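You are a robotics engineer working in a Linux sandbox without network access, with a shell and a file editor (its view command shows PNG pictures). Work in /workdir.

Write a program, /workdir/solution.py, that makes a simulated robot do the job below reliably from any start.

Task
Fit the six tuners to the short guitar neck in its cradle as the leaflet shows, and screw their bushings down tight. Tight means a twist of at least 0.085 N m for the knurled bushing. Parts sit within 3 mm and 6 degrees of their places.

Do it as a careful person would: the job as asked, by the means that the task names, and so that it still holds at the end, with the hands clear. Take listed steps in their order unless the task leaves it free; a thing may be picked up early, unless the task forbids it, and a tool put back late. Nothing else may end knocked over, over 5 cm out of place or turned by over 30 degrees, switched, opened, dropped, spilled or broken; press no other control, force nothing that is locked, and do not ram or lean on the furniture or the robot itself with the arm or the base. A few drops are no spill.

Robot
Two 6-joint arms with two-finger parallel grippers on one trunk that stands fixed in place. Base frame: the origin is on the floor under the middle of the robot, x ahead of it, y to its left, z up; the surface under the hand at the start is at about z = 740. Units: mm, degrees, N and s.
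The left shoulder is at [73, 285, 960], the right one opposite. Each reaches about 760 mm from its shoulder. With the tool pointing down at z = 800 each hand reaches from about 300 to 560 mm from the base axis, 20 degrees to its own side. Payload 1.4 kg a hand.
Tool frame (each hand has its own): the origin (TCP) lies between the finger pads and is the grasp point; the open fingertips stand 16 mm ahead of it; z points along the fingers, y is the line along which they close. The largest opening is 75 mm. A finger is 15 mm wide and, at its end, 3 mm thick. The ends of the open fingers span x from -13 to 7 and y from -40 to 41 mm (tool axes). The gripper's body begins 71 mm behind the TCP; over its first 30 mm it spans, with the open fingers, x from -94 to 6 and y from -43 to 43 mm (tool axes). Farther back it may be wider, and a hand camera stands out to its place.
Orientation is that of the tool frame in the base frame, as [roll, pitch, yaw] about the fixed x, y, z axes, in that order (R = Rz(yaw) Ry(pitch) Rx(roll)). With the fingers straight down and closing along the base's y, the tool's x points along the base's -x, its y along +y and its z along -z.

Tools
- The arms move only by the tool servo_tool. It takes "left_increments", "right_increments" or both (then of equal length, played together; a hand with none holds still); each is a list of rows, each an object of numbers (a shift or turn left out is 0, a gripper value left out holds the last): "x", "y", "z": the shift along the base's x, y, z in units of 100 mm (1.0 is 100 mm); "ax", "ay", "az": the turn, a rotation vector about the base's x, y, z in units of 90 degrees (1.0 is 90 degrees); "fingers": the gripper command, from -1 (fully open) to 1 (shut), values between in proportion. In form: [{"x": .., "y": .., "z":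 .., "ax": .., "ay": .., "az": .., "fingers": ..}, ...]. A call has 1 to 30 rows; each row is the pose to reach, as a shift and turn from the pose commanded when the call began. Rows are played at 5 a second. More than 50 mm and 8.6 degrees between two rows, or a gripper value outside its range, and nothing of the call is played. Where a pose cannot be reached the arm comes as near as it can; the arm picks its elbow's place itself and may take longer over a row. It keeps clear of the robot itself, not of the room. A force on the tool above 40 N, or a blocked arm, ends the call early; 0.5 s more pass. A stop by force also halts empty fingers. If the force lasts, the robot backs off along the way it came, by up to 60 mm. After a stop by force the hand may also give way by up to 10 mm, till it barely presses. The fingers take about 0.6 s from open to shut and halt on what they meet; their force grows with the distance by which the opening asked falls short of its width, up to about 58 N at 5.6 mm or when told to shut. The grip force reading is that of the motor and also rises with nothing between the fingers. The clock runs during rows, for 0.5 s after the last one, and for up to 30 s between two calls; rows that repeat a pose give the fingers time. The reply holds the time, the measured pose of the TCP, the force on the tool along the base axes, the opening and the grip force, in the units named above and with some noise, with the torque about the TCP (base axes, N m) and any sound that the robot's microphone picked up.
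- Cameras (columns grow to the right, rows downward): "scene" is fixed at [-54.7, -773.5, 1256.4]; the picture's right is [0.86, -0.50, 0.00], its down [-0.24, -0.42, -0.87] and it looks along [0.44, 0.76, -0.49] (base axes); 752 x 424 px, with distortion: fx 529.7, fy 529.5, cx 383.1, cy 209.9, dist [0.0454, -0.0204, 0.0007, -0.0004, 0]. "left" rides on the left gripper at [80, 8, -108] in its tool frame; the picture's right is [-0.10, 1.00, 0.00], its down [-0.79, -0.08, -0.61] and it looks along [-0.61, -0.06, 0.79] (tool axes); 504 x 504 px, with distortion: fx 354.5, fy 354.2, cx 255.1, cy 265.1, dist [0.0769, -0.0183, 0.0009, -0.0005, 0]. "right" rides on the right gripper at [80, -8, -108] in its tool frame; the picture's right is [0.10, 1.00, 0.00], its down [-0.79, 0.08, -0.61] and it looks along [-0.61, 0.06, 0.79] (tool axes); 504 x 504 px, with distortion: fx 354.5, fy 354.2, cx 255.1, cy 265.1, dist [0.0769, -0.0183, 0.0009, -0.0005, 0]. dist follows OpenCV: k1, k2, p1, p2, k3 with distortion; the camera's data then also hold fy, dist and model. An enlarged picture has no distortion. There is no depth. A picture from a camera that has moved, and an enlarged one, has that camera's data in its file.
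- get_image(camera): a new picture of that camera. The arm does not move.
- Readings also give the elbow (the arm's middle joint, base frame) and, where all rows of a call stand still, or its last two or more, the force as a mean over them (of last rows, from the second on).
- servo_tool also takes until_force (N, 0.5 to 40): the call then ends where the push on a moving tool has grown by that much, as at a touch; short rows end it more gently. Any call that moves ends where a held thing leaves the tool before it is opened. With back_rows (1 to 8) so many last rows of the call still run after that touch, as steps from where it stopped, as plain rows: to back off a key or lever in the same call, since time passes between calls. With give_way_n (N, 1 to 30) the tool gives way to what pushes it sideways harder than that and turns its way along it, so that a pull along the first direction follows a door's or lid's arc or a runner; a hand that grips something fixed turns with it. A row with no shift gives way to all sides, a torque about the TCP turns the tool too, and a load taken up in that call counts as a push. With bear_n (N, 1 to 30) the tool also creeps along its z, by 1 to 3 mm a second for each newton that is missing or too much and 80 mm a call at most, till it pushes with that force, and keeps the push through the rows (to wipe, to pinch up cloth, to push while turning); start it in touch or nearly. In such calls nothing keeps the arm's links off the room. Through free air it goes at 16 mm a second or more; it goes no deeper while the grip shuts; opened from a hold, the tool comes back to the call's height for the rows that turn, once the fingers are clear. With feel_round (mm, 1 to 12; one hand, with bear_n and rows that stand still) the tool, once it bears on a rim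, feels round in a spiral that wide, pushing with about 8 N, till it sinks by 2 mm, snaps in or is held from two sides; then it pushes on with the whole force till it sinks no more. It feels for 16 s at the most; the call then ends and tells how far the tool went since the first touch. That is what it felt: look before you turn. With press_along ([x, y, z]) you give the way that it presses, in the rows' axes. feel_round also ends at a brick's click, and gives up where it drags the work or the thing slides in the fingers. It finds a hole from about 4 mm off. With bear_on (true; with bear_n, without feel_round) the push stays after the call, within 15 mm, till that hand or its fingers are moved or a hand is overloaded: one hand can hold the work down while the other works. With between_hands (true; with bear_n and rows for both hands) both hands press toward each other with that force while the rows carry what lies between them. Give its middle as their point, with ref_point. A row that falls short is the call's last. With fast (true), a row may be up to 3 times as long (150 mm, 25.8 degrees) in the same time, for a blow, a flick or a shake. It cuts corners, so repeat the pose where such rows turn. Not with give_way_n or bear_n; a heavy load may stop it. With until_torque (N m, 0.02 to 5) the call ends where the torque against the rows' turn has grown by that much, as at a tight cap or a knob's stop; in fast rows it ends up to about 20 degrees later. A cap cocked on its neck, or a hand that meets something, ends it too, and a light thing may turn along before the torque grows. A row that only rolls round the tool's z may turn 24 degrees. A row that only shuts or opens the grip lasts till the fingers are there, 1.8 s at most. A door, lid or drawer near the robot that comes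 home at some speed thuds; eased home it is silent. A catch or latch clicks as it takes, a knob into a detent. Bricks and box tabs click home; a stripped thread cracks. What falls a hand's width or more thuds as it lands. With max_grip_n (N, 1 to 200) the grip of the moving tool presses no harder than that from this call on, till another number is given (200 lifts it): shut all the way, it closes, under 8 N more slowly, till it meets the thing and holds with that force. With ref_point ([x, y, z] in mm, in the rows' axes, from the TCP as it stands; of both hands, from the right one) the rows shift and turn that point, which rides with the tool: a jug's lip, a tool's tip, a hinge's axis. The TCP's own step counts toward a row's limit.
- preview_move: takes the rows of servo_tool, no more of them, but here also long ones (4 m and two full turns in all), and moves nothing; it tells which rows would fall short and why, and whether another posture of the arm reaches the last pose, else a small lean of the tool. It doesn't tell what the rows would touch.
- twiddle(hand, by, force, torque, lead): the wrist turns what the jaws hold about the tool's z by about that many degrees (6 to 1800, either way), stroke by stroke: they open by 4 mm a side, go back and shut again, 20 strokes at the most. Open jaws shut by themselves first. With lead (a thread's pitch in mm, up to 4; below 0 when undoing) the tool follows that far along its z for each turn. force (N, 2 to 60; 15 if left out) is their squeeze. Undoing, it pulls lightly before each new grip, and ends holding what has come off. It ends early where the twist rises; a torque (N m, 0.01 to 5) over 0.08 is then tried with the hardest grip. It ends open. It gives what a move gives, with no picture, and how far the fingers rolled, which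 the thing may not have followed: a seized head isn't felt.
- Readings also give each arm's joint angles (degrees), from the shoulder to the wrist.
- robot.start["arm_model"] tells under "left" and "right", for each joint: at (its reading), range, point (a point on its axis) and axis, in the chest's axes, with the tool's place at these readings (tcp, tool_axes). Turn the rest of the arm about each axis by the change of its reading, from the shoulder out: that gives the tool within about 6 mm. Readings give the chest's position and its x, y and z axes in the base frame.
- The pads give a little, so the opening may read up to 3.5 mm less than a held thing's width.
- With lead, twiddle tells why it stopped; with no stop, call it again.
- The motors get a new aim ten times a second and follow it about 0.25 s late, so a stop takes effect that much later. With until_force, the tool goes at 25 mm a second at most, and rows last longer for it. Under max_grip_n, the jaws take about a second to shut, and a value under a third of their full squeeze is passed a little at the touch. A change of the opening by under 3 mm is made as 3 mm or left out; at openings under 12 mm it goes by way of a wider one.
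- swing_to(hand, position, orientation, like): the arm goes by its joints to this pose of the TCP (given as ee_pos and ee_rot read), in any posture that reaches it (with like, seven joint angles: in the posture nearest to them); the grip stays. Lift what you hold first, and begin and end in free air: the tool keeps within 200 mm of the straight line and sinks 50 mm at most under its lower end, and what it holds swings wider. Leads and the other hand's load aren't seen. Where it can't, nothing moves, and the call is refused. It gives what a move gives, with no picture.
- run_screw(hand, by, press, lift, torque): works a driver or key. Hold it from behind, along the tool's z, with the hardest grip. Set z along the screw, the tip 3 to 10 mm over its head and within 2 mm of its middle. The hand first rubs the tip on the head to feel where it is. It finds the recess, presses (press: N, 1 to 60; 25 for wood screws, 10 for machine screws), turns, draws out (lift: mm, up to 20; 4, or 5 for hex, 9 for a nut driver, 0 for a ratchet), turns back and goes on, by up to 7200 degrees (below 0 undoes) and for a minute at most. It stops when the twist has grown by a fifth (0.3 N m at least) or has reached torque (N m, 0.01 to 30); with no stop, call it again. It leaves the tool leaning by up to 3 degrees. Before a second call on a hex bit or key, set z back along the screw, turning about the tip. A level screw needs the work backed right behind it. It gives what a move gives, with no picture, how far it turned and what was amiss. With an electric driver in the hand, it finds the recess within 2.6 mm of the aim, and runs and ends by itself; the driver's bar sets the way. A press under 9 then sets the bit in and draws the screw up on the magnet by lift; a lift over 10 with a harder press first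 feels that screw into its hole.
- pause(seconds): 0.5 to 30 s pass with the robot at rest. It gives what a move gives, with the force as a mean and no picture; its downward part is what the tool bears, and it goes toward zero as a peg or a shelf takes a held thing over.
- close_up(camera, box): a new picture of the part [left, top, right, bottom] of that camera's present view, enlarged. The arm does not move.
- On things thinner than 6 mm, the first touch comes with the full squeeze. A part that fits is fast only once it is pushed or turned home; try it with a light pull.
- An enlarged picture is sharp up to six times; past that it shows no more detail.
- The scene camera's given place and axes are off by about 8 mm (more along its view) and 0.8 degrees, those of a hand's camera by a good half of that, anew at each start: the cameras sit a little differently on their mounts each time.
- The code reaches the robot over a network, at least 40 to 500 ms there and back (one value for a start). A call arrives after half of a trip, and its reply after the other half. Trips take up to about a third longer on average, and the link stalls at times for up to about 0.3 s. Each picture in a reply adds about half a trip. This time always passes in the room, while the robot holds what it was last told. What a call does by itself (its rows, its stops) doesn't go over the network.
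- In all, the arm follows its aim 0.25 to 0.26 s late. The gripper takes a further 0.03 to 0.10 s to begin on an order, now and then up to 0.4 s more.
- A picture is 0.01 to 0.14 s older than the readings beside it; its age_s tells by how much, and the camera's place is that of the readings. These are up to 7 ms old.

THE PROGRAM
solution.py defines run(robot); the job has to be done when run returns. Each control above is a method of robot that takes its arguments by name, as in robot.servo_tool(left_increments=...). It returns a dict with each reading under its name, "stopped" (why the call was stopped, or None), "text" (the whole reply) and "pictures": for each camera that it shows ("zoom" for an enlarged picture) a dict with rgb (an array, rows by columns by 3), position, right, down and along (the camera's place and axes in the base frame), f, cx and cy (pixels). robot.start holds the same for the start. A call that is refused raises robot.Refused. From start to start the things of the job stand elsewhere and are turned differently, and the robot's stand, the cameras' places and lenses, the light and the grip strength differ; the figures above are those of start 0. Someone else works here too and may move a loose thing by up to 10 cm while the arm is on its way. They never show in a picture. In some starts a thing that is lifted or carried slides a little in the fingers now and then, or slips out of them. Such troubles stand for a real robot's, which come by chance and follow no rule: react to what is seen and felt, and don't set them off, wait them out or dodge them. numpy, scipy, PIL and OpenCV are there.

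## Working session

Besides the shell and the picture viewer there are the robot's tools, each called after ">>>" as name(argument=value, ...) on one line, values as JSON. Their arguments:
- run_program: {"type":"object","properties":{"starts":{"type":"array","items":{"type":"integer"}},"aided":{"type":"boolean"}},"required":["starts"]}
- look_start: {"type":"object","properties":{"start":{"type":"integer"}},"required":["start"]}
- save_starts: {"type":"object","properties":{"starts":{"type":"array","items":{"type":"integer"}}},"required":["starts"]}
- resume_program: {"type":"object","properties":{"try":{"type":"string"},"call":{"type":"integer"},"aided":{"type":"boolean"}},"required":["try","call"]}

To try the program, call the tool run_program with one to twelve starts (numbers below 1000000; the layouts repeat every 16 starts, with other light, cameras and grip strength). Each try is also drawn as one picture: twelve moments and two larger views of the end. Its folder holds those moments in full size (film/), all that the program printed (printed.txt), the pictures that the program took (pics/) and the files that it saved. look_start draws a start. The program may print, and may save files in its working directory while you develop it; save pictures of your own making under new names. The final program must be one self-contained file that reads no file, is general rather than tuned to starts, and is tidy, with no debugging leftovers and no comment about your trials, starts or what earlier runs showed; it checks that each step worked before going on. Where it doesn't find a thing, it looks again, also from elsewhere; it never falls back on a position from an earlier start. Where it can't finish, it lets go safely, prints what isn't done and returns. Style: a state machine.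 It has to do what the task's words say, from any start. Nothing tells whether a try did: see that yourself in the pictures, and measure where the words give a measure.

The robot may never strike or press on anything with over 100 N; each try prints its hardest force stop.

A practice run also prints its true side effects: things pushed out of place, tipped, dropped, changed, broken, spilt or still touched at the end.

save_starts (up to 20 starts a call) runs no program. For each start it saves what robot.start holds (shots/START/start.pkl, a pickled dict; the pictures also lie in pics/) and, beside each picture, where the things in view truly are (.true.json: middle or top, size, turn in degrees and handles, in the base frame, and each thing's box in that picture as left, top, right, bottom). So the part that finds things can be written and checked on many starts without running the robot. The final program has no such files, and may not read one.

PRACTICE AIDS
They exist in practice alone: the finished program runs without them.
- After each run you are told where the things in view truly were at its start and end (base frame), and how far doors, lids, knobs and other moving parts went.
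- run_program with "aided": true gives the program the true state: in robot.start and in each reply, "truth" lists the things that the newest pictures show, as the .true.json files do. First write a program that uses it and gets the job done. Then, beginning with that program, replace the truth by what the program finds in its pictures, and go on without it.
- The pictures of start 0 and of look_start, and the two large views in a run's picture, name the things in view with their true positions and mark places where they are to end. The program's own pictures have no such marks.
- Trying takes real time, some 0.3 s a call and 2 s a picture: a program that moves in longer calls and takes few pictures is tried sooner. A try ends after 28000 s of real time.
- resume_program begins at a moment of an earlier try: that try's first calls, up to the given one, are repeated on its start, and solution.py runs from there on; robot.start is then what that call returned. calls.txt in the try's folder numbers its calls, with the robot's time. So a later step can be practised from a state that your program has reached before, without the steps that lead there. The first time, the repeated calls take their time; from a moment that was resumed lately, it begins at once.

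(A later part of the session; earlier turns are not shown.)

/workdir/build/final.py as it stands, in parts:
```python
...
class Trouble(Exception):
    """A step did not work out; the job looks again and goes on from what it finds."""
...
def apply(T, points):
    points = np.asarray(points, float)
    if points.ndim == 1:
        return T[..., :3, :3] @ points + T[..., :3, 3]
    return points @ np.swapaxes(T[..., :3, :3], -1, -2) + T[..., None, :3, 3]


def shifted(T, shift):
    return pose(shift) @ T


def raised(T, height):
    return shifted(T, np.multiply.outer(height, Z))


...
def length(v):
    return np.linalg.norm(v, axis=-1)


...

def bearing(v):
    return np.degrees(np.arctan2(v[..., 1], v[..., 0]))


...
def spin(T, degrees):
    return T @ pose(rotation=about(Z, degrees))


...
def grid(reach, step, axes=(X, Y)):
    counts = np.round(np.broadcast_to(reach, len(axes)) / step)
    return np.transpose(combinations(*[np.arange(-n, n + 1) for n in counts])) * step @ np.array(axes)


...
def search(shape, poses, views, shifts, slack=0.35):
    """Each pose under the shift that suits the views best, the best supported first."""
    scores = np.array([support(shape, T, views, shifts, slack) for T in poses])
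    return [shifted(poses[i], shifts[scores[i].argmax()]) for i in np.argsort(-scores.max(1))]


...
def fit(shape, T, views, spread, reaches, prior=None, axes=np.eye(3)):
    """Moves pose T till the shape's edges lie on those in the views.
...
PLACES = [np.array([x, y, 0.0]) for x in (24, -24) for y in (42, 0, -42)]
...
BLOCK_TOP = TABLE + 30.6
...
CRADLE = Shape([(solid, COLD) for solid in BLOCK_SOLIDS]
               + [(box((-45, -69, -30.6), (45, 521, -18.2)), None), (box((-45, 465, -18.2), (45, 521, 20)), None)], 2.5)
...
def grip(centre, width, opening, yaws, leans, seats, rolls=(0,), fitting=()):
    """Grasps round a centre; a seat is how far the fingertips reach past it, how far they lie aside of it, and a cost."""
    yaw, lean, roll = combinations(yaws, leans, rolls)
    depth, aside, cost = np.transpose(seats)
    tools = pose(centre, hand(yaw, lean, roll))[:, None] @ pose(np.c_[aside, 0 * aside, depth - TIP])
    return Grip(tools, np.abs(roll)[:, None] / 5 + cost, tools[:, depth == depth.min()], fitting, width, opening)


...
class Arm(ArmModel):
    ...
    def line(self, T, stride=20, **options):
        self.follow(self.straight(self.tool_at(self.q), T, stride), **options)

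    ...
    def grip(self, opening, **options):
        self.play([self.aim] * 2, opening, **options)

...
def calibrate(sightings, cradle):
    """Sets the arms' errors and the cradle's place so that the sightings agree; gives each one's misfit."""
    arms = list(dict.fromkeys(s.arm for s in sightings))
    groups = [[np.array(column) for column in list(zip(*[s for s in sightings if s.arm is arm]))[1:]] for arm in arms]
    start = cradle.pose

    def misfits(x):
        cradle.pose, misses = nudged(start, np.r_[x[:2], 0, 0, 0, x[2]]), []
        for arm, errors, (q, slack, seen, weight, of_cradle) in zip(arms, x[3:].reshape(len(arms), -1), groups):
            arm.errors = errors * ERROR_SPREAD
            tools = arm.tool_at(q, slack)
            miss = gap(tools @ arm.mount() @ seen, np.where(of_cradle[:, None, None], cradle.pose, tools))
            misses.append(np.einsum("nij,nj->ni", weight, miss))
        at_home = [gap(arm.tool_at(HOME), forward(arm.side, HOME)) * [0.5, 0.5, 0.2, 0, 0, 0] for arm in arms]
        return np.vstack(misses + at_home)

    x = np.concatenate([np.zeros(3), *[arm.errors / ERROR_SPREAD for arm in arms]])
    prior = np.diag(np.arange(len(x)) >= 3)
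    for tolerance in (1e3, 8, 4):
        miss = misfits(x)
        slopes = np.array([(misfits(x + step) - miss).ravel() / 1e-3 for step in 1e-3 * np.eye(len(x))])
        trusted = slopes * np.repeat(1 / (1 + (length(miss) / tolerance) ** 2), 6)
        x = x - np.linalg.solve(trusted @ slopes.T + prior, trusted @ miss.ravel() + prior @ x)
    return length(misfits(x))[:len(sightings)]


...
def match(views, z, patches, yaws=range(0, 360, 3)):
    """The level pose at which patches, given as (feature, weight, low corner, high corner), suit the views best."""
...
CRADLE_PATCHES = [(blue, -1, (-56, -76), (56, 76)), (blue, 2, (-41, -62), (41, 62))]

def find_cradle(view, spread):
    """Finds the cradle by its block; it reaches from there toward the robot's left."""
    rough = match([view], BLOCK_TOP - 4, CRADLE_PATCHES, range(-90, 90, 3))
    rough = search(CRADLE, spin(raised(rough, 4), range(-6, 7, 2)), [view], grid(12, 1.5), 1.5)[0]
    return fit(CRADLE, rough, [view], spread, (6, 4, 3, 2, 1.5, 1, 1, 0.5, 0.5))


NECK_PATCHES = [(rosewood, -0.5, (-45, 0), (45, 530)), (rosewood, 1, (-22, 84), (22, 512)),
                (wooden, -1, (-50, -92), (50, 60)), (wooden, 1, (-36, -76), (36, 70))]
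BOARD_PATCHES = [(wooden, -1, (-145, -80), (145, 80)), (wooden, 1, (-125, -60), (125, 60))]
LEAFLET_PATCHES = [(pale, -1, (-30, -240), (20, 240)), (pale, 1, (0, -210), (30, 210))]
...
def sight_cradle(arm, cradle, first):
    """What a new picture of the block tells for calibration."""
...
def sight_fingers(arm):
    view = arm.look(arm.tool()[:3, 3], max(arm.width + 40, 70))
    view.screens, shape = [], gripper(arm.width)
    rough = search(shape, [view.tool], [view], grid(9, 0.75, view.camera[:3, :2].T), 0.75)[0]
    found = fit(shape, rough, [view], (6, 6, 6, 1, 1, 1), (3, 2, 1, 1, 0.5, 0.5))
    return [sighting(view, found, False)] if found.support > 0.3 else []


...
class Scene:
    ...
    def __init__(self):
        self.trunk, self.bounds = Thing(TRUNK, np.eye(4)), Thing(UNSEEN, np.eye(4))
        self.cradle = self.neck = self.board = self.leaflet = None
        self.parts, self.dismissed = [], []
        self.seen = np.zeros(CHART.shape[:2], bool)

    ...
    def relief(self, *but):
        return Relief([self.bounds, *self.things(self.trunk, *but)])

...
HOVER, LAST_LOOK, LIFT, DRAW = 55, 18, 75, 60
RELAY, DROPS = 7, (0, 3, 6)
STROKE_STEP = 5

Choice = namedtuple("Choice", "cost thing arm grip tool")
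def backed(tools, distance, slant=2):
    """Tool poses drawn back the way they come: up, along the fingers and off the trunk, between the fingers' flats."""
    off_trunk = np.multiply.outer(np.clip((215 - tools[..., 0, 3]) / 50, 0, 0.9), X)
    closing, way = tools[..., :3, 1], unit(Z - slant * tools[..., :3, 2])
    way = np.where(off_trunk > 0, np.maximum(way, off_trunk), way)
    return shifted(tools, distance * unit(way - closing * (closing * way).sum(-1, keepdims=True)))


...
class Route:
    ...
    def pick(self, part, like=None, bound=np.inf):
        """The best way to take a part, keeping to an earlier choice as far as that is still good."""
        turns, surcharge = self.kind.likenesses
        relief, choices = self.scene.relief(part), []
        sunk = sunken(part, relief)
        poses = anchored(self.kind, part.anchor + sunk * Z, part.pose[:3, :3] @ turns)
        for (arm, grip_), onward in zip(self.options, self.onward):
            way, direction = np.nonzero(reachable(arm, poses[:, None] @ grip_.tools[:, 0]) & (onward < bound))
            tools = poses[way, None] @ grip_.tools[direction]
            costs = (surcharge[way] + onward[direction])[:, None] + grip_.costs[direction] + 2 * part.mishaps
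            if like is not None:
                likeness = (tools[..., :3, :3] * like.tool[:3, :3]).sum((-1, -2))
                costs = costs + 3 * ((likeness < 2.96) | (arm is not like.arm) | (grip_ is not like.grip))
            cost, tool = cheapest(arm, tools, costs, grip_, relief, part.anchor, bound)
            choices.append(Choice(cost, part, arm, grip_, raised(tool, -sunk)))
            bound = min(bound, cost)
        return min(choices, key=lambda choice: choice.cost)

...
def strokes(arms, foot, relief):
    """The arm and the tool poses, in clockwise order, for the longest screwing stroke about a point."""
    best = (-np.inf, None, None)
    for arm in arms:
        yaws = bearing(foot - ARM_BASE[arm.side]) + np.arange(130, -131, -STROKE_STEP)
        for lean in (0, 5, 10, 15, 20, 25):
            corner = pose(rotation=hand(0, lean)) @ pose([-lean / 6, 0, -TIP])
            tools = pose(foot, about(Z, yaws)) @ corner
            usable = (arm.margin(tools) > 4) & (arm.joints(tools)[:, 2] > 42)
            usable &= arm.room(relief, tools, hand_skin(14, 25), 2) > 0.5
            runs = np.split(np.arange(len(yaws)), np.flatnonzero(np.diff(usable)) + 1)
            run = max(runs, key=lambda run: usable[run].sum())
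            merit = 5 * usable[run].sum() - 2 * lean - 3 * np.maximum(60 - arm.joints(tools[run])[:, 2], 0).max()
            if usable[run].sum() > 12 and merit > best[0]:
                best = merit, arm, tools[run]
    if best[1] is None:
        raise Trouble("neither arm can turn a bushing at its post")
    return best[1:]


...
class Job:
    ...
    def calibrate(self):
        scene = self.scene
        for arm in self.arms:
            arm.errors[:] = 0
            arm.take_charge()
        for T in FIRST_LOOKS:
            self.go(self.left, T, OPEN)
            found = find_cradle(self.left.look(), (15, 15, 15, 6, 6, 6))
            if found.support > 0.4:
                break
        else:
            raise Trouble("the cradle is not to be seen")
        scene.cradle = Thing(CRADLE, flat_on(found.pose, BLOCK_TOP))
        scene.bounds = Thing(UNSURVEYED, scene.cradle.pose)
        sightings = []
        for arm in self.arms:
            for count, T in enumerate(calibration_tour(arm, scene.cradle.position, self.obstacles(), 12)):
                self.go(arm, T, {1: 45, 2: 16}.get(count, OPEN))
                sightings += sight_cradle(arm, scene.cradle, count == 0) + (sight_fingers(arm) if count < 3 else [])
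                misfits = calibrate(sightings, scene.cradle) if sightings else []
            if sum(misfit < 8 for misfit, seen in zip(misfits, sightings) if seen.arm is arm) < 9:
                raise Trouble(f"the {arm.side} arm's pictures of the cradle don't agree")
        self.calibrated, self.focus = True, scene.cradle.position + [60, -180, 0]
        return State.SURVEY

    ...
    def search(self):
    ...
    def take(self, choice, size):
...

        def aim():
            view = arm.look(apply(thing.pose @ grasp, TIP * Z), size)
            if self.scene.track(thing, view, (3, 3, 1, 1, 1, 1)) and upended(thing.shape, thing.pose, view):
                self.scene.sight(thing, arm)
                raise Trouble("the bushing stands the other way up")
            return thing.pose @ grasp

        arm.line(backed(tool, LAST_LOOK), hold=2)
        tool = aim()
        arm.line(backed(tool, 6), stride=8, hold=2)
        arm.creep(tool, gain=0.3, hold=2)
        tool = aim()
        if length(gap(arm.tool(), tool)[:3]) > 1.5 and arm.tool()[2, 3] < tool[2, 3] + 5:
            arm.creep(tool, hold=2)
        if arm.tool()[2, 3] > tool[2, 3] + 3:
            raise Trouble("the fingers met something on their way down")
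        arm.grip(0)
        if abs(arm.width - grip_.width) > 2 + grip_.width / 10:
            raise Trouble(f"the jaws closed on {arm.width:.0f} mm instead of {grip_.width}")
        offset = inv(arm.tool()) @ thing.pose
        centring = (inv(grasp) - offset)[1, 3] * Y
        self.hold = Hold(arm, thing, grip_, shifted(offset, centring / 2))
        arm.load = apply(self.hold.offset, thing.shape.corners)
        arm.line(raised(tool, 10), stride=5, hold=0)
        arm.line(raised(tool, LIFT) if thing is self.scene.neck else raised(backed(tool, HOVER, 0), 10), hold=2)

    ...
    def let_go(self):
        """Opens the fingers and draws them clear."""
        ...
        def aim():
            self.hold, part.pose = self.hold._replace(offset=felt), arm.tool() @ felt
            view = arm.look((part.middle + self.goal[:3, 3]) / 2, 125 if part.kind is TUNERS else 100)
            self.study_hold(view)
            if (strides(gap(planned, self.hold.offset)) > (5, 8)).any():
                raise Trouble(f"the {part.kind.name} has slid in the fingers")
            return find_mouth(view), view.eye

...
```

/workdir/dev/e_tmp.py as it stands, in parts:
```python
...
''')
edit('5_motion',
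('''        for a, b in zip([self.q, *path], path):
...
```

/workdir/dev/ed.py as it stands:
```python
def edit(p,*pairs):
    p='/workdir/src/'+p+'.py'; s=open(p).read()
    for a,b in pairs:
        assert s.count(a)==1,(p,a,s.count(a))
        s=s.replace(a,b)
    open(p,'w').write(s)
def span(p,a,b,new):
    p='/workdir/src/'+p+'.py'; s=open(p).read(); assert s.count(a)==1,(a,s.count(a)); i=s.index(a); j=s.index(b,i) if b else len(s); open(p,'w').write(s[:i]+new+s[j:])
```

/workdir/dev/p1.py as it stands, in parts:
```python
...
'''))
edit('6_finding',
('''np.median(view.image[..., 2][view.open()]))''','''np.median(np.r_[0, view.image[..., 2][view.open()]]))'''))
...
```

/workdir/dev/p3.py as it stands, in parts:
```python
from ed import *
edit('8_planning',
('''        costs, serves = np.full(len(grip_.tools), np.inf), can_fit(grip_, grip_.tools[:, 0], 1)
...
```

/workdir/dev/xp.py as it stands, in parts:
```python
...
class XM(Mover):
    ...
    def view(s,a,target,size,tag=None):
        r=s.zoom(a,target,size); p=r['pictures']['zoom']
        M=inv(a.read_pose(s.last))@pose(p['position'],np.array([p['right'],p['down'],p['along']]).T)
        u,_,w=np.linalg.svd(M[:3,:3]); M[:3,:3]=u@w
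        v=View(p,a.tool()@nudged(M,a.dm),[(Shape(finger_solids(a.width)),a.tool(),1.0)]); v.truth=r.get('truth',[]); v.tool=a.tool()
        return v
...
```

```bash
cd /workdir; sed -n 330,600p src/9_job.py; cat dev/build.py dev/ed.py
```

```text
        raise Trouble(f"the {part.kind.name} won't go into its place")

    def sink(self, mouth, depth, unloaded):
        """Lowers the held part to a depth under the mouth; tells whether it went there freely."""
        arm, tool = self.hold.arm, raised(mouth, -depth) @ inv(self.hold.offset)
        arm.creep(tool, hold=2)
        return (arm.tool()[2, 3] - tool[2, 3]) / 2 + (arm.force[2] - unloaded) / 8 < 1.7

    def seat_tuner(self):
        scene, (arm, part, _, _) = self.scene, self.hold
        pocket = scene.pocket(self.place)
        mouth = self.enter(lambda view: scene.local(scene.cradle, view) @ raised(pocket, POCKET_DEPTH), [4.5])
        depth = min(POCKET_DEPTH, apply(inv(self.hold.offset), TIP * Z)[2])
        arm.creep(shifted(mouth, -0.8 * mouth[:3, 0] - depth * Z) @ inv(self.hold.offset), gain=0)
        self.let_go()
        part.place, self.inspected = self.place, False
        if not scene.check_tuner(part, arm.look(part.middle, 130)):
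            part.mishaps += 1
            self.look_for(part.position)
        return State.DECIDE

    def set_bushing(self):
        scene, (arm, part, _, _) = self.scene, self.hold
        self.enter(lambda view: pose(scene.post_top(self.place, view), self.goal[:3, :3]), [3.5, 7.5])
        self.let_go()
        part.place, self.inspected = self.place, False
        if scene.check_bushing(part, arm.look(part.middle, 100)) is None:
            self.look_for(part.position)
        return State.DECIDE

    def take_neck(self, goal, beside=None):
        scene, arm = self.scene, self.left
        for _ in range(3):
            choice = neck_choice(arm, scene, goal)
            if choice.cost == np.inf:
                raise Trouble("there is no way to take the neck")
            self.go(arm, backed(choice.tool, HOVER + 10), choice.grip.opening, beside)
            grasp = inv(scene.neck.pose) @ choice.tool
            if not scene.track_fretboard(arm.look()):
                scene.neck = None
                raise Trouble("the neck is no longer where it was")
            if length(gap(choice.tool, scene.neck.pose @ grasp)[:3]) < 6:
                return self.take(choice._replace(tool=scene.neck.pose @ grasp), 200)
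        raise Trouble("the neck keeps shifting")

    def lay_neck(self):
        """The left hand lowers the neck over the posts, led by the right hand's camera."""
        scene, arm, watcher = self.scene, self.left, self.right
        seat = scene.cradle.pose @ NECK_SEAT
        reserved = [Thing(NECK, raised(T, LIFT)) for T in (scene.neck.pose, seat)] + [Thing(NECK_HAND, seat)]
        cost, T = watcher.vantage(seat[:3, 3], 200, Relief([scene.bounds, *scene.things(scene.trunk), *reserved]))
        if cost == np.inf:
            raise Trouble("the right camera can't watch the posts")
        self.go(watcher, T, OPEN)
        if not scene.neck_over_block():
            seat = scene.local(scene.cradle, watcher.look(scene.cradle.position, 190)) @ seat
        self.inspected = False
        self.take_neck(seat, watcher)
        arm.line(raised(seat, 60) @ inv(self.hold.offset), stride=15, hold=0)
        arm.line(raised(seat, 45) @ inv(self.hold.offset), stride=8, hold=3)

        def miss(height, gain):
            scene.neck.pose = arm.tool() @ self.hold.offset
            view = watcher.look(apply(scene.neck.pose, [0, 30, 0]), 250)
            if not scene.track_neck(view):
                raise Trouble("the neck is not to be seen over the block")
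            step = gap(arm.tool() @ self.hold.offset, scene.neck.pose)
            self.hold = self.hold._replace(offset=inv(arm.tool()) @ nudged(arm.tool() @ self.hold.offset, gain * step))
            return gap(scene.neck.pose, raised(seat, height))

        for _ in range(5):
            for height, tolerance in ((38, 3), (32, 1.2)):
                for count in range(6):
                    error = miss(height, 0.6 if count else 1)
                    if length(error[:2]) < tolerance and abs(error[2]) < 2 and length(error[3:]) < 0.6:
                        break
                    arm.creep(raised(seat, height) @ inv(self.hold.offset), hold=2)
            arm.creep(raised(seat, 21) @ inv(self.hold.offset), hold=2)
            if miss(21, 0)[2] > -4.5:
                break
            arm.line(raised(seat, 42) @ inv(self.hold.offset), stride=6, hold=2)
        else:
            raise Trouble("the neck won't go over the posts")
        for height in (10, 3, -1.5):
            arm.creep(raised(seat, height) @ inv(self.hold.offset), hold=2)
            miss(height, 0)
        self.let_go()
        scene.neck.pose, self.neck_seated = seat, True
        return State.INSPECT

    def lift_neck_off(self):
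        self.take_neck(self.neck_home)
        self.neck_seated = self.inspected = False
        self.left.line(raised(self.neck_home, LIFT) @ inv(self.hold.offset), stride=15)
        self.lay_down(self.neck_home)
        return State.INSPECT

    def screw(self):
        scene = self.scene
        part = min((part for part in scene.fitted(BUSHINGS).values() if not part.tight), key=lambda part: part.mishaps)
        part.mishaps, self.inspected = part.mishaps + 1, False
        foot = apply(scene.neck.pose, PLACES[part.place] + 3.5 * Z)
        arm, tools = strokes(self.arms, foot, scene.relief(part))
        middle = tools[len(tools) // 2]
        self.go(arm, raised(middle, 45), BUSHINGS.grips[0].opening)
        arm.line(raised(middle, 20), hold=2)
        if scene.check_bushing(part, arm.look(part.middle, 100)) is None:
            self.look_for(foot)
            raise Trouble("a bushing is no longer on its post")
        error = (part.position - foot) * [1, 1, 0]
        arm.line(shifted(middle, error), stride=8)
        self.tighten(part, arm, arm.joints(shifted(tools, error)))
        arm.line(raised(arm.tool(), 12), stride=6, hold=0)
        arm.line(raised(arm.tool(), 20), hold=2)
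        height = scene.check_bushing(part, arm.look(part.middle, 100))
        part.tight = height is not None and (height < 4 or part.turned > 0.85 * THREAD)
        if not part.tight:
            raise Trouble("a bushing did not come all the way down")
        return State.DECIDE

    def tighten(self, part, arm, path):
        """Turns a bushing stroke by stroke, slower toward the end, till it has also resisted two fresh, slow tries."""
        grip_, resisted = BUSHINGS.grips[0], 0

        def reached():
            return np.abs(path[:, 5] - arm.q[5]).argmin()

        for _ in range(int(1.5 * THREAD / STROKE_STEP / len(path)) + 12):
            start = min(reached(), len(path) - 7) if resisted else 0
            arm.follow([*path[reached():start:-4], path[start]], fast=True)
            arm.grip(0)
            if abs(arm.width - grip_.width) > 2.5:
                raise Trouble("the jaws missed the bushing's head")
            if resisted:
                free = arm.follow(np.linspace(path[start], path[start + 6], 16)[1:], free=False, until_torque=1.2 * TWIST)
            elif part.turned + STROKE_STEP * len(path) < 0.92 * THREAD:
                free = arm.follow(path[:0:-4][::-1], free=False, until_torque=TWIST, fast=True)
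            else:
                free = arm.follow(path[1:], free=False, until_torque=TWIST)
            part.turned += STROKE_STEP * (reached() - start)
            resisted = 0 if free else resisted + 1
            arm.grip(grip_.opening)
            if resisted > 2:
                return
        raise Trouble("a bushing turns on and on without drawing tight")

    # ---- checking and clearing up

    def inspect(self):
        """Looks over cradle, neck and fitted parts, and believes only what it sees."""
        scene, eyes = self.scene, []
        for distance, size in ((210, 220), (260, 300), (330, 500)):
            arm = self.face(scene.cradle.position + 20 * Z, distance, eyes)
            if arm:
                view = arm.look(scene.cradle.position + 15 * Z, size)
                eyes.append(view.eye)
                if scene.track_cradle(view):
                    break
        else:
            scene.neck = None
            raise Trouble("the cradle or the neck on it is not to be made out")
        bushings, laid = scene.fitted(BUSHINGS), self.neck_seated
        self.neck_seated = scene.neck_is_seated()
        if laid and not self.neck_seated:
            raise Trouble("the neck does not lie in its seat")
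        for place, tuner in scene.fitted(TUNERS).items():
            if not bushings and not scene.check_tuner(tuner, view):
                self.look_for(tuner.position)
        for bushing in bushings.values():
            if not bushing.tight and scene.check_bushing(bushing, view) is None:
                self.look_for(bushing.position)
        self.inspected = True
        return State.DECIDE

    def recover(self):
        """Gives a part that is still held a second chance; else empties the hands and takes a fresh look."""
        if self.holding() and isinstance(self.hold.thing, Part) and self.hold.thing.mishaps < 2:
            self.hold.thing.mishaps += 1
            self.rise(self.hold.arm)
            return State.CARRY
        self.empty_hands()
        if not self.calibrated:
            return State.CALIBRATE
        return State.INSPECT if self.scene.neck else State.SURVEY

    def holding(self):
        return self.hold is not None and self.hold.arm.width > 0.6 * self.hold.grip.width

    def rise(self, arm):
        tool = arm.tool()
        tools = [backed(tool, height, 0) for height in np.arange(5, np.clip(BLOCK_TOP + 100 - tool[2, 3], 0, 70), 5)]
        arm.line(([tool] + [T for T in tools if arm.margin(T) > -2])[-1], stride=8, hold=2)

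    def empty_hands(self):
        if self.hold:
            arm, thing = self.hold.arm, self.hold.thing
            try:
                if self.holding():
                    self.put_away()
            except Trouble as trouble:
                print(f"Letting go where the hand is: {trouble}")
                self.set_down()
            self.hold, arm.load = None, np.zeros((0, 3))
            self.scene.forget(thing)
            self.look_for(arm.tool()[:3, 3])
        for arm in self.out:
            if arm.width < 50:
                arm.grip(arm.width + 12)
            self.rise(arm)

    def put_away(self):
        """Lays what is held on a free part of the table."""
        arm, thing, grip_, offset = self.hold
        self.rise(arm)
        if thing is self.scene.neck:
            arm.line(raised(self.neck_home, LIFT + 10) @ inv(offset), stride=15)
            return self.lay_down(self.neck_home)
        rotation = arm.tool()[:3, :3]
        height = 1.5 - (arm.body() @ rotation[2]).min()
        tools = pose(clearings(self.scene, [arm])[:, None] + height * Z, about(Z, np.arange(0, 360, 15)) @ rotation)
        cost, tool = cheapest(arm, raised(tools, 3), np.zeros(tools.shape[:2]), grip_, self.obstacles())
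        if cost == np.inf:
            raise Trouble("there is no free place within reach")
        self.go(arm, raised(tool, HOVER))
        self.lay_down(raised(tool, -3) @ offset)

    def set_down(self):
        """Lowers the hand till it touches, and opens it."""
        arm, tool = self.hold.arm, self.hold.arm.tool()
        try:
            arm.line(raised(tool, TABLE - apply(tool, arm.body())[:, 2].min()), stride=5, until_force=7)
        except Trouble as trouble:
            print(f"Touched down: {trouble}")
        self.let_go()

    def finish(self):
        try:
            self.empty_hands()
            for arm in list(self.out):
                self.park(arm)
        except (Trouble, self.robot.Refused) as trouble:
            print(f"The hands could not be parked: {trouble}")
        bushings = self.scene.fitted(BUSHINGS).values()
        left_over = {"tuners not in their pockets": len(PLACES) - len(self.scene.fitted(TUNERS)),
                     "neck not in its seat": int(not self.neck_seated),
                     "bushings not screwed tight": len(PLACES) - sum(part.tight for part in bushings)}
        undone = [f"{count} {what}" for what, count in left_over.items() if count]
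        print("Not done: " + ", ".join(undone) if undone else "All six tuners are fitted and their bushings are tight.")


def run(robot):
    Job(robot).run()
import glob
def build():
    text=''.join(open(f).read().rstrip('\n')+'\n\n\n' for f in sorted(glob.glob('/workdir/src/*.py'))).rstrip('\n')+'\n'
    open('/workdir/build/final.py','w').write(text); return text
if __name__=='__main__': print(len(build().split('\n')),'lines')
def edit(p,*pairs):
    p='/workdir/src/'+p+'.py'; s=open(p).read()
    for a,b in pairs:
        assert s.count(a)==1,(p,a,s.count(a))
        s=s.replace(a,b)
    open(p,'w').write(s)
def span(p,a,b,new):
    p='/workdir/src/'+p+'.py'; s=open(p).read(); assert s.count(a)==1,(a,s.count(a)); i=s.index(a); j=s.index(b,i) if b else len(s); open(p,'w').write(s[:i]+new+s[j:])
```

```bash
cd /workdir/dev; python3 - <<'EOF'
from ed import *
edit('5_motion',("    prior = np.diag(np.arange(len(x)) >= 3)\n","    prior = np.diag(np.where(np.arange(len(x)) < 3, 1e-4, 1))\n"))
span('6_finding','def find_cradle(view, spread):','NECK_PATCHES = ','''def find_cradle(view, spread):
    """Finds the cradle by its block; it reaches from there toward the robot's left."""
    rough = raised(match([view], BLOCK_TOP - 4, CRADLE_PATCHES, range(-90, 90, 3)), 4)
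    nearer_or_farther = shifted(rough, np.outer((0, -0.07, 0.07), view.eye - rough[:3, 3]))
    starts = [search(CRADLE, spin(T, range(-6, 7, 2)), [view], grid(12, 1.5), 1.5)[0] for T in nearer_or_farther]
    fits = [fit(CRADLE, T, [view], spread, (6, 4, 3, 2, 1.5, 1, 1, 0.5, 0.5)) for T in starts]
    return max(fits, key=lambda found: found.support)


''')
edit('9_job',
("""                sightings += sight_cradle(arm, scene.cradle, count == 0) + (sight_fingers(arm) if count < 3 else [])
""","""                first = not any(seen.of_cradle and seen.arm is arm for seen in sightings)
                sightings += sight_cradle(arm, scene.cradle, first) + (sight_fingers(arm) if count < 3 else [])
"""),
("""        arm.line(backed(tool, LAST_LOOK), hold=2)
        tool = aim()
""","""        self.scene.missed_grasps.append(tool)
        arm.line(backed(tool, LAST_LOOK), hold=2)
        tool = aim()
"""),
("""        if abs(arm.width - grip_.width) > 2 + grip_.width / 10:
            raise Trouble(f"the jaws closed on {arm.width:.0f} mm instead of {grip_.width}")
""","""        tolerance, endwise = 2 + grip_.width / 10, abs(grasp[2, 1])
        if not -tolerance - 5 * endwise < arm.width - grip_.width < tolerance:
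            raise Trouble(f"the jaws closed on {arm.width:.0f} mm instead of {grip_.width}")
        self.scene.missed_grasps.pop()
"""),
("self.hold.arm.width > 0.6 * self.hold.grip.width","self.hold.arm.width > 0.4 * self.hold.grip.width"),
("""        self.let_go()
        part.place, self.inspected = self.place, False
        if scene.check_bushing""","""        self.let_go()
        part.place, part.mishaps, self.inspected = self.place, 0, False
        if scene.check_bushing"""),
("""        part.mishaps, self.inspected = part.mishaps + 1, False
        foot = apply(scene.neck.pose, PLACES[part.place] + 3.5 * Z)
        arm, tools = strokes(self.arms, foot, scene.relief(part))
        middle = tools[len(tools) // 2]
""","""        earlier_tries, part.mishaps, self.inspected = part.mishaps, part.mishaps + 1, False
        foot = apply(scene.neck.pose, PLACES[part.place] + 3.5 * Z)
        arm, tools = strokes(self.arms, foot, scene.relief(part))
        cut = min(5 * earlier_tries, (len(tools) - SHORTEST_STROKE) // 2)
        middle, tools = tools[len(tools) // 2], tools[cut:len(tools) - cut]
"""))
edit('8_planning',
("STROKE_STEP = 5\n","STROKE_STEP, SHORTEST_STROKE = 5, 13\n"),
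("if usable[run].sum() > 12 and","if usable[run].sum() >= SHORTEST_STROKE and"),
("""            if like is not None:
                likeness = (tools[..., :3, :3] * like.tool[:3, :3]).sum((-1, -2))
                costs = costs + 3 * ((likeness < 2.96) | (arm is not like.arm) | (grip_ is not like.grip))
""","""            for missed in self.scene.missed_grasps:
                costs = costs + 3 * (parallel(tools, missed) & (length(tools[..., :3, 3] - missed[:3, 3]) < 12))
            if like is not None:
                costs = costs + 3 * (~parallel(tools, like.tool) | (arm is not like.arm) | (grip_ is not like.grip))
"""),
('''"""The best way to take a part, keeping to an earlier choice as far as that is still good."""''',
 '''"""The best way to take a part, keeping to an earlier choice as far as that is still good and shunning failed ones."""'''))
edit('1_geometry',
("""def bearing(v):""",'''def parallel(A, B):
    """Whether poses are turned alike, to within a dozen degrees."""
    return (A[..., :3, :3] * B[..., :3, :3]).sum((-1, -2)) > 2.96


def bearing(v):'''))
edit('7_scene',("self.parts, self.dismissed = [], []","self.parts, self.dismissed, self.missed_grasps = [], [], []"))
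EOF
cd ..; python3 dev/build.py; python3 -m pyflakes build/final.py 2>&1 | head; awk 'length>130' build/final.py | wc -l; awk '{ if (length>m) m=length } END {print m}' build/final.py; cat src/3_vision.py
```

```text
2298 lines
python3.13: No module named pyflakes
0
128
# ---------------------------------------------------------------- shapes in pictures

# Colours by which a solid stands out from what lies behind its outline.
BRIGHT, BLUE, WARM = unit(np.array([[1, 1, 1], [0, 0, 1], [1, 0, -1.0]]))
COLD = unit(np.array([-1, -0.3, 0.3]))
ANY = np.zeros(3)


def box(low, high):
    return np.transpose(combinations(*zip(low, high))).astype(float)


def lathe(*rings, sides=24):
    """Corners of a solid turned round z, from (radius, height) rings."""
    a = np.arange(sides) * 2 * np.pi / sides
    return np.vstack([np.c_[r * np.cos(a), r * np.sin(a), np.full(sides, z)] for r, z in rings])


def slab(outline, *levels):
    """Corners of a flat solid, from its outline and (inset, height) levels."""
    outline = np.array(outline, float)
    middle, half = (outline.max(0) + outline.min(0)) / 2, np.ptp(outline, axis=0) / 2
    return np.vstack([np.c_[middle + (outline - middle) * (1 - inset / half), np.full(len(outline), z)]
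                      for inset, z in levels])


def rounded(low, high, radius):
    a = np.radians([0, 30, 60, 90])
    arc = radius * (np.c_[np.cos(a), np.sin(a)] - 1)
    return np.vstack([arc * sign + np.where(sign > 0, high, low) for sign in box((-1, -1), (1, 1))])


def edge(a, b, n1, n2, colour, sharp, spacing):
    """Samples along the edge from a to b between two faces with the normals n1 and n2."""
    size = length(b - a)
    count = max(1, round(size / spacing))
    points = a + np.outer((np.arange(count) + 0.5) / count, b - a)
    return np.c_[points, np.tile(np.r_[(b - a) / size, n1, n2, colour, sharp, size / count / spacing], (count, 1))]


def rim(centre, radius, up, colour):
    """Edge samples round the mouth of a hole."""
    corners = lathe((radius, 0))
    return [edge(centre + a, centre + b, up * Z, -unit(a + b), colour, True, 1.0)
            for a, b in zip(corners, np.roll(corners, 1, 0))]


class Shape:
    """Convex solids, each given as (corners, colour), with samples along their edges.

    The edges of a solid whose colour is None are not looked for; marks are further edges.
    The hands keep a berth from it beyond their usual margins."""

    def __init__(self, solids, spacing=1.0, marks=(), matte=True, berth=0):
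        self.matte, self.berth = matte, berth
        self.solids = [corners for corners, _ in solids]
        self.corners = np.vstack(self.solids)
        self.planes, rows = [], [np.zeros((0, 17))]
        for corners, colour in solids:
            hull = ConvexHull(corners)
            self.planes.append(np.unique(hull.equations.round(6), axis=0))
            for face, k in np.ndindex(hull.neighbors.shape):
                other = hull.neighbors[face, k]
                n1, n2 = hull.equations[[face, other], :3]
                if colour is not None and face < other and n1 @ n2 < 0.99999:
                    a, b = hull.points[np.delete(hull.simplices[face], k)]
                    rows.append(edge(a, b, n1, n2, colour, n1 @ n2 < 0.84, spacing))
        rows = np.vstack(rows)
        aside = 0.1 * (rows[:, 6:9] - rows[:, 9:12])
        flush = np.maximum(self.depth(rows[:, :3] + aside), self.depth(rows[:, :3] - aside)) > 0.05
        rows = np.vstack([rows[~flush], *marks])
        self.point, self.along, self.n1, self.n2, self.colour = np.split(rows[:, :15], 5, axis=1)
        self.sharp, self.weight = rows[:, 15] > 0, rows[:, 16]

    def depth(self, points):
        """How far points lie inside the shape; below zero outside it."""
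        return np.max([-(points @ planes[:, :3].T + planes[:, 3]).max(-1) for planes in self.planes], axis=0)

    def hides(self, points, eye, grown=-0.05):
        hidden = np.zeros(len(points), bool)
        for planes in self.planes:
            here = points @ planes[:, :3].T + planes[:, 3] - grown
            there = planes[:, :3] @ eye + planes[:, 3] - grown
            cross = here / np.where(here == there, 1e-9, here - there)
            enter, leave = np.where(here > 0, cross, 0).max(1), np.where(there > 0, cross, 1).min(1)
            hidden |= (enter < leave) & ~((here > 0) & (there > 0)).any(1)
        return hidden


class Thing:
    def __init__(self, shape, T):
        self.shape, self.pose = shape, T

    @property
    def position(self):
        return self.pose[:3, 3]


class View:
    """An undistorted picture from a hand's camera. Screens are the things that stand in its way."""

    def __init__(self, picture, arm):
        self.rgb = picture["rgb"]
        self.f, self.centre = picture["f"], np.array([picture["cx"], picture["cy"]])
        self.size = np.array(self.rgb.shape[1::-1])
        self.image = cv2.GaussianBlur(np.sqrt(self.rgb.astype(np.float32)), (0, 0), 0.8)
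        self.arm, self.q, self.slack, self.width, self.tool = arm, arm.q, arm.slack, arm.width, arm.tool()
        self.camera = self.tool @ arm.mount()
        self.eye = self.camera[:3, 3]
        self.screens = [Thing(gripper(round(self.width * 2) / 2), self.tool)]

    def past(self, things):
        """The same view, with those things as further screens that reach into it."""
        view = copy(self)
        outlines = [self.project(apply(thing.pose, thing.shape.corners)) for thing in things]
        view.screens = self.screens + [thing for thing, pixels in zip(things, outlines)
                                       if (pixels.max(0) > 0).all() and (pixels.min(0) < self.size).all()]
        return view

    def open(self, margin=3):
        """The pixels that the screens leave open."""
        mask = np.zeros(self.rgb.shape[:2], np.uint8)
        for thing in self.screens:
            for solid in thing.shape.solids:
                corners = apply(thing.pose, solid[:, None] + margin * box((-1, -1, -1), (1, 1, 1))).reshape(-1, 3)
                cv2.fillConvexPoly(mask, cv2.convexHull(np.int32(np.clip(self.project(corners), -3e4, 3e4))), 1)
        return mask == 0

    def project(self, points):
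        c = (points - self.eye) @ self.camera[:3, :3]
        return self.centre + self.f * c[..., :2] / np.maximum(c[..., 2:], 1)

    def rays(self, pixels):
        flat = (pixels - self.centre) / self.f
        return unit(np.concatenate([flat, np.ones_like(flat[..., :1])], -1) @ self.camera[:3, :3].T)

    def at_height(self, pixels, z):
        rays = self.rays(pixels)
        return self.eye + rays * (z - self.eye[2]) / np.minimum(rays[..., 2:], -1e-3)

    def scale(self, point):
        """Pixels per millimetre at a point."""
        return self.f / np.maximum((point - self.eye) @ self.camera[:3, 2], 1)

    def shows(self, points, grown=0.8):
        pixels = self.project(points)
        seen = ((pixels > 4) & (pixels < self.size - 4)).all(-1)
        for thing in self.screens:
            back = inv(thing.pose)
            seen[seen] = ~thing.shape.hides(apply(back, points[seen]), apply(back, self.eye), grown)
        return seen

    def edges(self, shape, T):
        """The visible edge samples of a shape: indices, pixels, normals and the colour step along them."""
        eye = apply(inv(T), self.eye)
        sight = unit(eye - shape.point)
        f1, f2 = (shape.n1 * sight).sum(1), (shape.n2 * sight).sum(1)
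        outline = (f1 > 0) != (f2 > 0)
        index = np.flatnonzero(outline | shape.sharp & (f1 > 0.1) & (f2 > 0.1))
        index = index[~shape.hides(shape.point[index], eye)]
        index = index[self.shows(apply(T, shape.point[index]))]
        point, n1, n2, outline = shape.point[index], shape.n1[index], shape.n2[index], outline[index, None]
        pixels = self.project(apply(T, point))
        normal = unit(self.project(apply(T, point + 0.1 * shape.along[index])) - pixels)[:, ::-1] * [1, -1]
        outward = self.project(apply(T, point + 0.1 * np.where(outline, n1 + n2, n2 - n1))) - pixels
        normal *= np.where((normal * outward).sum(1) < 0, -1, 1)[:, None]
        rise = (n2 - n1) @ T[2, :3]
        shading = np.sign(rise) * (np.abs(rise) > 0.5) * shape.colour[index].any(1) * shape.matte
        return index, pixels, normal, np.where(outline, -shape.colour[index], np.outer(shading, BRIGHT))

    def sample(self, pixels):
        pixels = pixels.astype(np.float32)
        return cv2.remap(self.image, pixels[..., 0], pixels[..., 1], cv2.INTER_LINEAR, borderMode=cv2.BORDER_REPLICATE)

    def seek(self, pixels, normal, colour, reach):
        """The offset along each normal at which the expected colour step is found, and its strength."""
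        step = max(reach / 12, 0.5)
        half = max(1, round(1.2 / step))
        count = np.ceil(reach / step) + half + 1
        t = np.arange(-count, count + 1) * step
        line = pixels[:, None] + t[:, None] * normal[:, None]
        along = normal[:, None, ::-1] * [1, -1]
        profile = sum(self.sample(line + k * along) for k in (-2, 0, 2)) / 3
        power, t = step_strength(profile[:, 2 * half:] - profile[:, :-2 * half], colour), t[half + 1:-half - 1]
        a, b, c = power[:, :-2], power[:, 1:-1], power[:, 2:]
        merit = np.where((b >= a) & (b >= c), b * np.exp(-(t / reach) ** 2), 0)
        pick = np.arange(len(pixels)), merit.argmax(1)
        offset = t[pick[1]] + step / 2 * (a - c)[pick] / np.minimum((a - 2 * b + c)[pick], -1e-6)
        return offset, np.where(merit[pick] > 0, b[pick], 0)

    def support(self, shape, T, shifts, slack):
        """For each shift of a pose, how much of the shape's edges the picture bears out, and of how much."""
        index, pixels, normal, colour = self.edges(shape, T)
        if len(index) == 0:
            return np.zeros(len(shifts)), 0.0
        middle = apply(T, shape.point[index].mean(0))
        spots = pixels[:, None] + (self.project(middle + shifts) - self.project(middle))
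        across = normal[:, None] * max(slack * self.scale(middle), 1.0)
        power = step_strength(self.sample(spots + across) - self.sample(spots - across), colour)
        weight = shape.weight[index] * np.where(colour.any(1), 1, 0.6)
        return weight @ np.tanh(power / 0.8), weight.sum()


def step_strength(change, colour):
    return np.where(colour.any(1)[:, None], np.einsum("nsc,nc->ns", change, colour), length(change) - 0.2)


def support(shape, T, views, shifts=np.zeros((1, 3)), slack=0.35):
    """The share of a shape's edges that the views bear out, for each shift of its pose."""
    found, sought = zip(*[view.support(shape, T, shifts, slack) for view in views])
    return np.sum(found, axis=0) / (sum(sought) + 5)


def search(shape, poses, views, shifts, slack=0.35):
    """Each pose under the shift that suits the views best, the best supported first."""
    scores = np.array([support(shape, T, views, shifts, slack) for T in poses])
    return [shifted(poses[i], shifts[scores[i].argmax()]) for i in np.argsort(-scores.max(1))]


Fit = namedtuple("Fit", "pose support certainty")


def fit(shape, T, views, spread, reaches, prior=None, axes=np.eye(3)):
    """Moves pose T till the shape's edges lie on those in the views.

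    spread tells how far it may lie from the prior, as shifts along and turns about the given axes;
    reaches are the widths within which the edges are sought, round by round."""
    prior = T if prior is None else prior
    stiffness = np.kron(np.eye(2), axes.T) / np.reshape(spread, (6, 1))
    stiffness = stiffness.T @ stiffness
    for reach in reaches:
        slopes, misses, trust = [np.zeros((0, 6))], [np.zeros(0)], [np.zeros(0)]
        for view in views:
            index, pixels, normal, colour = view.edges(shape, T)
            if len(index):
                scale = view.scale(T[:3, 3])
                offset, strength = view.seek(pixels, normal, colour, max(reach * scale, 1.2))
                moves = view.project(apply(nudged(T, 0.01 * np.eye(6)), shape.point[index])) - pixels
                slopes.append((moves * normal).sum(2).T / 0.01 / scale)
                misses.append(offset / scale)
                trust.append(np.clip(strength / 0.8, 0, 1) ** 2 * shape.weight[index] * np.where(colour.any(1), 1, 0.4))
        J, miss, trust = np.vstack(slopes), np.concatenate(misses), np.concatenate(trust)
        step = np.zeros(6)
        for _ in range(4):
            w = trust / (reach ** 2 + 9 * (miss - J @ step) ** 2)
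            certainty = J.T * w @ J
            step = np.linalg.solve(certainty + stiffness, J.T * w @ miss + stiffness @ gap(T, prior))
        T = nudged(T, step)
    return Fit(T, support(shape, T, views)[0], certainty)
```

```bash
cd /workdir; cat src/4_models.py; cat dev/go.py; ls dev; cat solution.py | head -30
```

```text
# ---------------------------------------------------------------- the hand and the things of the job

TIP = 14.2


def finger_parts(width):
    """The tips, roots and feet of both fingers, as solids with eight corners."""
    sections = [np.c_[box(low, high), np.full(4, z)] + [0, width / 2, 0] for low, high, z in (
        ((-6.8, 0), (5.2, 2.8), TIP), ((-32.6, 1), (5.1, 7.9), -13), ((-72, 5.3), (4.5, 24.1), -50),
        ((-94, 4), (5, 30), -52), ((-94, 4), (5, 30), -64))]
    return [np.vstack(sections[k:k + 2]) * [1, side, 1] for k in (0, 1, 3) for side in (-1, 1)]


PALM = box((-94, -45, -110), (6, 45, -60))
WRIST = box((-76, -32, -200), (-12, 32, -110))
CAMERA = apply(pose([89, 0, -120], about(Y, -38)), box((-10, -21, -10), (10, 21, 10)))
CAMERA_ROD = box((-12, -13, -124), (80, 13, -109))


@lru_cache(maxsize=None)
def gripper(width):
    return Shape(list(zip(finger_parts(width) + [PALM], [-BRIGHT] * 4 + [None] * 3)))


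def skin(corners, spacing):
    """Points all over a solid with eight corners."""
    points = corners.reshape(2, 2, 2, 3)
    for _ in range(3):
        count = int(length(points[1] - points[0]).max() / spacing) + 2
        points = np.moveaxis(np.linspace(points[0], points[1], count), 0, 2)
    outer = np.ones(points.shape[:3], bool)
    outer[1:-1, 1:-1, 1:-1] = False
    return points[outer]


@lru_cache(maxsize=None)
def hand_skin(*widths):
    """Points on the hand, with its fingers at each of the given openings; their very tips may brush what lies under them."""
    fingers = [skin(part, spacing) for width in widths for part, spacing in zip(finger_parts(width), (4, 4, 9, 9, 13, 13))]
    points = np.vstack(fingers + [skin(part, 13) for part in (PALM, CAMERA, CAMERA_ROD)] + [skin(WRIST, 32)])
    return np.minimum(points, [np.inf, np.inf, TIP - 1])


# A tuner: origin under its post, x toward its button.
BUTTON = np.array([31.5, 0, 6.8])
POST_TOP = 40.2
POST = Shape([(lathe((2.95, 28), (2.95, 39), (2.1, POST_TOP)), ANY)], spacing=0.7)
TUNER = Shape([
    (slab(rounded((-8.8, -8.8), (12.8, 8.8), 3.5), (0.7, 0), (0, 0.7), (0, 11.7), (0.7, 12.4)), ANY),
    (lathe((4.7, 12.4), (4.7, 17.9), (2.95, 19.4)), ANY),
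    (lathe((2.95, 19.4), (2.95, 39), (2.1, POST_TOP)), ANY),
    (lathe((2, 12.8), (2, 25), sides=12)[:, [2, 0, 1]] + [0, 0, BUTTON[2]], ANY),
    (slab([(x, side * y) for x, y in ((23.9, 4), (27.3, 7.6), (32, 9.35), (37.2, 8), (38.7, 3.9)) for side in (-1, 1)],
          (0.8, 4.4), (0, 5.6), (0, 8), (0.8, 9.2)), BLUE)], matte=False)

# A bushing: origin at the foot of its stem.
STEM, BUSHING_TOP = 5.0, 12.0
HEAD = np.array([0, 0, 8.5])
END_OVER_END = pose(2 * HEAD, about(X, 180))
MOUTHS = rim(BUSHING_TOP * Z, 3.2, 1, ANY) + rim(0 * Z, 3.2, -1, ANY)
BUSHING = Shape([(lathe((7, STEM), (6.8, BUSHING_TOP)), ANY), (lathe((4.1, 0), (4.1, STEM)), ANY)], 0.7, MOUTHS, matte=False)
BORE = Shape([(solid, None) for solid in BUSHING.solids], marks=MOUTHS)

# The cradle: origin on top of its block, y toward the saddle. The posts stand at PLACES.
PLACES = [np.array([x, y, 0.0]) for x in (24, -24) for y in (42, 0, -42)]
POCKET_DEPTH = 6.0
BLOCK_TOP = TABLE + 30.6
BLOCK_SOLIDS = [box((-14.43, -61.8, -18.2), (14.43, 61.8, 0)), box((-40.85, -61.8, -18.2), (40.85, 61.8, -POCKET_DEPTH))]
BLOCK_SOLIDS += [box((-40.85, a, -18.2), (40.85, b, 0))
                 for a, b in ((-61.8, -51.55), (-32.45, -9.55), (9.55, 32.45), (51.55, 61.8))]
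BLOCK_SOLIDS += [box((side * 37.5, -61.8, -18.2), (side * 40.85, 61.8, -3.95)) for side in (-1, 1)]
CRADLE = Shape([(solid, COLD) for solid in BLOCK_SOLIDS]
               + [(box((-45, -69, -30.6), (45, 521, -18.2)), None), (box((-45, 465, -18.2), (45, 521, 20)), None)], 2.5)

# The neck: origin on top of its headstock between the middle holes, y toward the heel.
HEAD_THICKNESS = 13.1
NECK_MIDDLE = 217.0
NECK_SEAT = pose([0, 0, 19.1])
HEAD_OUTLINE = [(12, -80.6), (32, -73.6), (37.4, -64), (37.4, 55.5), (34, 65.5), (25, 73.5), (-25, 73.5),
                (-34, 65.5), (-37.4, 55.5), (-37.4, -56), (-35, -66), (-14, -77.4)]
FRETBOARD = [(-21.5, 83), (21.5, 83), (27, 515), (-27, 515)]
NECK = Shape([(slab(HEAD_OUTLINE, (0, 0), (0, -HEAD_THICKNESS)), WARM),
              (box((-22, 60, -HEAD_THICKNESS), (22, 83, 0)), None), (box((-22, 81, 0), (22, 85.5, 13.3)), None),
              (slab(FRETBOARD, (15, -HEAD_THICKNESS), (2, -2), (0, 5)), None),
              (slab(FRETBOARD, (0, 5), (0, 11)), -BLUE)],
             3, [mark for place in PLACES for mark in rim(place, 5.1, 1, BRIGHT)])

FRETS = Shape([(box((-18, y - 1, 11), (18, y + 1, 12)), BRIGHT) for y in 689.3 - 600 / 2 ** (np.arange(1, 21) / 12)], 4)
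POST_OUT = POST_TOP - POCKET_DEPTH - NECK_SEAT[2, 3]


@lru_cache(maxsize=None)
def mounted(height):
    """A bushing on its post, with its head at a height over the headstock: origin in the mouth of the hole."""
    solids = [solid + (height - STEM) * Z for solid in BUSHING.solids]
    post = lathe((2.95, 0), (2.95, POST_OUT - 1.2), (2.1, POST_OUT))
    return Shape([(solid, ANY) for solid in (*solids, post)], 0.7, rim(solids[0][-1] * Z, 3.2, 1, ANY), matte=False)


# The room that the hand takes which carries the neck.
NECK_HAND = Shape([(lathe((200, 0), (200, 500)) + NECK_MIDDLE * Y, None)])

# The board on which the parts came: origin on its top, the pegs toward y.
BOARD_THICKNESS = 9.0
PEGS = Shape([(lathe((2.5, 0), (2.5, 8), sides=12) + [x, 36, 0], ANY) for x in range(-100, 101, 40)])
BOARD = Shape([(box((-125, -60, -BOARD_THICKNESS), (125, 60, 0)), WARM)] + [(peg, None) for peg in PEGS.solids], 4)

# The leaflet on its stand: origin at the middle of its front foot, x toward its back.
LEAFLET = Shape([(slab([(0, 0), (193, 0), (96, 265)], (0, -210), (0, 210))[:, [0, 2, 1]], BRIGHT)], 6, berth=8)

# The robot's own trunk.
TRUNK = Shape([(box((-90, -437, 811), (161, 437, 853)), None)]
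              + [(lathe((60, 811), (60, 1100), sides=8) + base * [1, 1, 0], None) for base in ARM_BASE.values()])


# Room to keep out of: all that is not surveyed yet, and other people's work to both sides of the cradle.
UNSEEN = Shape([(box((100, -800, 0), (950, 800, 800)), None), (box((560, -800, 0), (950, 800, 1010)), None)])
UNSURVEYED = Shape([(box((-300, -900, -50), (700, 900, 30)), None), (box((220, -900, -50), (700, 900, 240)), None)])
NEIGHBOURS = Shape([(box(low, high), None) for low, high in (
    ((-180, -900, -50), (700, -425, -12)), ((-180, -900, -50), (700, -500, 30)),
    ((220, -900, -50), (700, -510, 240)), ((-180, 640, -50), (700, 900, 30)))])
WORK_AREA = np.array([(-178, -470), (450, 600)])


def disc(radius):
    return cv2.getStructuringElement(cv2.MORPH_ELLIPSE, (2 * radius + 1, 2 * radius + 1))


class Relief:
    """How high things stand over each square millimetre of the table."""

    CORNER, SIZE = np.array([-120, -800]), np.array([1100, 1600])

    def __init__(self, things):
        height = np.full(self.SIZE, TABLE, np.float32)
        for thing in things:
            berth = thing.shape.berth
            for corners, planes in zip(thing.shape.solids, thing.shape.planes):
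                cells = self.cells(apply(thing.pose, corners))
                low, high = np.clip([cells.min(0) - berth, cells.max(0) + berth + 1], 0, self.SIZE)
                a, b, c, d = (planes @ inv(thing.pose)).T[..., None, None]
                x, y = np.ogrid[low[0]:high[0], low[1]:high[1]]
                z = -(a * (x + self.CORNER[0]) + b * (y + self.CORNER[1]) + d - berth) / np.where(np.abs(c) < 1e-5, 1e-5, c)
                upper = c[:, 0, 0] > -1e-5
                top = np.where(z[upper].min(0) >= z[~upper].max(0), z[upper].min(0), TABLE)
                height[x, y] = np.maximum(height[x, y], top)
        self.maps = {0: height}

    def widened(self, margin):
        if margin not in self.maps:
            self.maps[margin] = cv2.dilate(self.maps[0], disc(margin) if margin < 10 else np.ones((2 * margin + 1,) * 2))
        return self.maps[margin]

    def cells(self, points):
        return np.clip(np.rint(points[..., :2] - self.CORNER), 0, self.SIZE - 1).astype(int)

    def under(self, points, margin=0):
        cells = self.cells(points)
        return self.widened(margin)[cells[..., 0], cells[..., 1]]

    def hides(self, point, eyes, margin):
        """For each eye, whether something stands between it and a point."""
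        sight = point + unit(eyes - point)[:, None] * np.arange(15, 200, 5)[:, None]
        ground = self.under(sight, margin)
        low = (sight[..., 2] < ground) & (ground > self.under(point, margin) + 5)
        return low.any(1) | TRUNK.hides(eyes, point, margin)

    def room(self, poses, points, margin=0):
        """For each pose, how far the points that ride with it stay above everything."""
        rooms = [np.zeros(0)]
        for first in range(0, len(poses), 200):
            placed = apply(poses[first:first + 200], points)
            rooms.append((placed[..., 2] - self.under(placed, margin)).min(-1))
        return np.concatenate(rooms)


"""python3 dev/go.py STOPS [resume.pkl] : builds and writes the harness stub"""
import sys,glob
sys.path.insert(0,'/workdir/dev'); import build
build.build()
stops=sys.argv[1]; res=None
if len(sys.argv)>2 and sys.argv[2]!='-':
    res=[sorted(glob.glob('/workdir/runs/%s/states/*_%s.pkl'%tuple(a.split(':'))),key=lambda f:'FETCH' not in f)[0] for a in sys.argv[2].split(',')]; print(res)
extra=sys.argv[3] if len(sys.argv)>3 else ''
cond='s.name in %r'%stops.split(',') if not stops.startswith('=') else stops[1:]
open('/workdir/solution.py','w').write("import sys\nsys.path.insert(0,'/workdir/dev')\nfrom harness import *\n%s\ndef run(robot): main(robot,stop=lambda j,s:%s,resume=%r,hook=globals().get('hook'))\n"%(extra,cond,res))
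__pycache__
a1.py
a2.py
a3.py
a4.py
a5.py
a6.py
build.py
collect0.py
collect1.py
collect2.py
data.py
dv.py
e1.py
e2.py
e3.py
e4.py
e5.py
e6.py
e7.py
e_tmp.py
ed.py
edge.py
f1.py
f2.py
f3.py
f4.py
f5.py
f6.py
f7.py
f8.py
go.py
harness.py
kin.py
layouts.py
m.py
mont.py
mot.py
off.py
p1.py
p2.py
p3.py
p4.py
plot.py
rect.py
rect2.py
rv.py
sf.py
sfit.py
sfm1.py
sfm2.py
sfm3.py
shapes.py
show.py
t1.py
t2.py
t3.py
t4.py
t5.py
t6.py
t7.py
u1.py
u2.py
u3.py
u4.py
u5.py
v1.py
v2.py
v3.py
v4.py
v5.py
v6.py
vis.py
w1.py
w2.py
w3.py
w4.py
w5.py
w6.py
w7.py
w8.py
x1.py
x2.py
x3.py
x4.py
x5.py
x6.py
xlib.py
xp.py
y1.py
y2.py
y3.py
y4.py
z1.py
z2.py
z3.py
import sys
sys.path.insert(0,'/workdir/dev')
from harness import *

def run(robot): main(robot,stop=lambda j,s:s.name=="FINISH" or j.troubles>10,resume=None,hook=globals().get('hook'))
```

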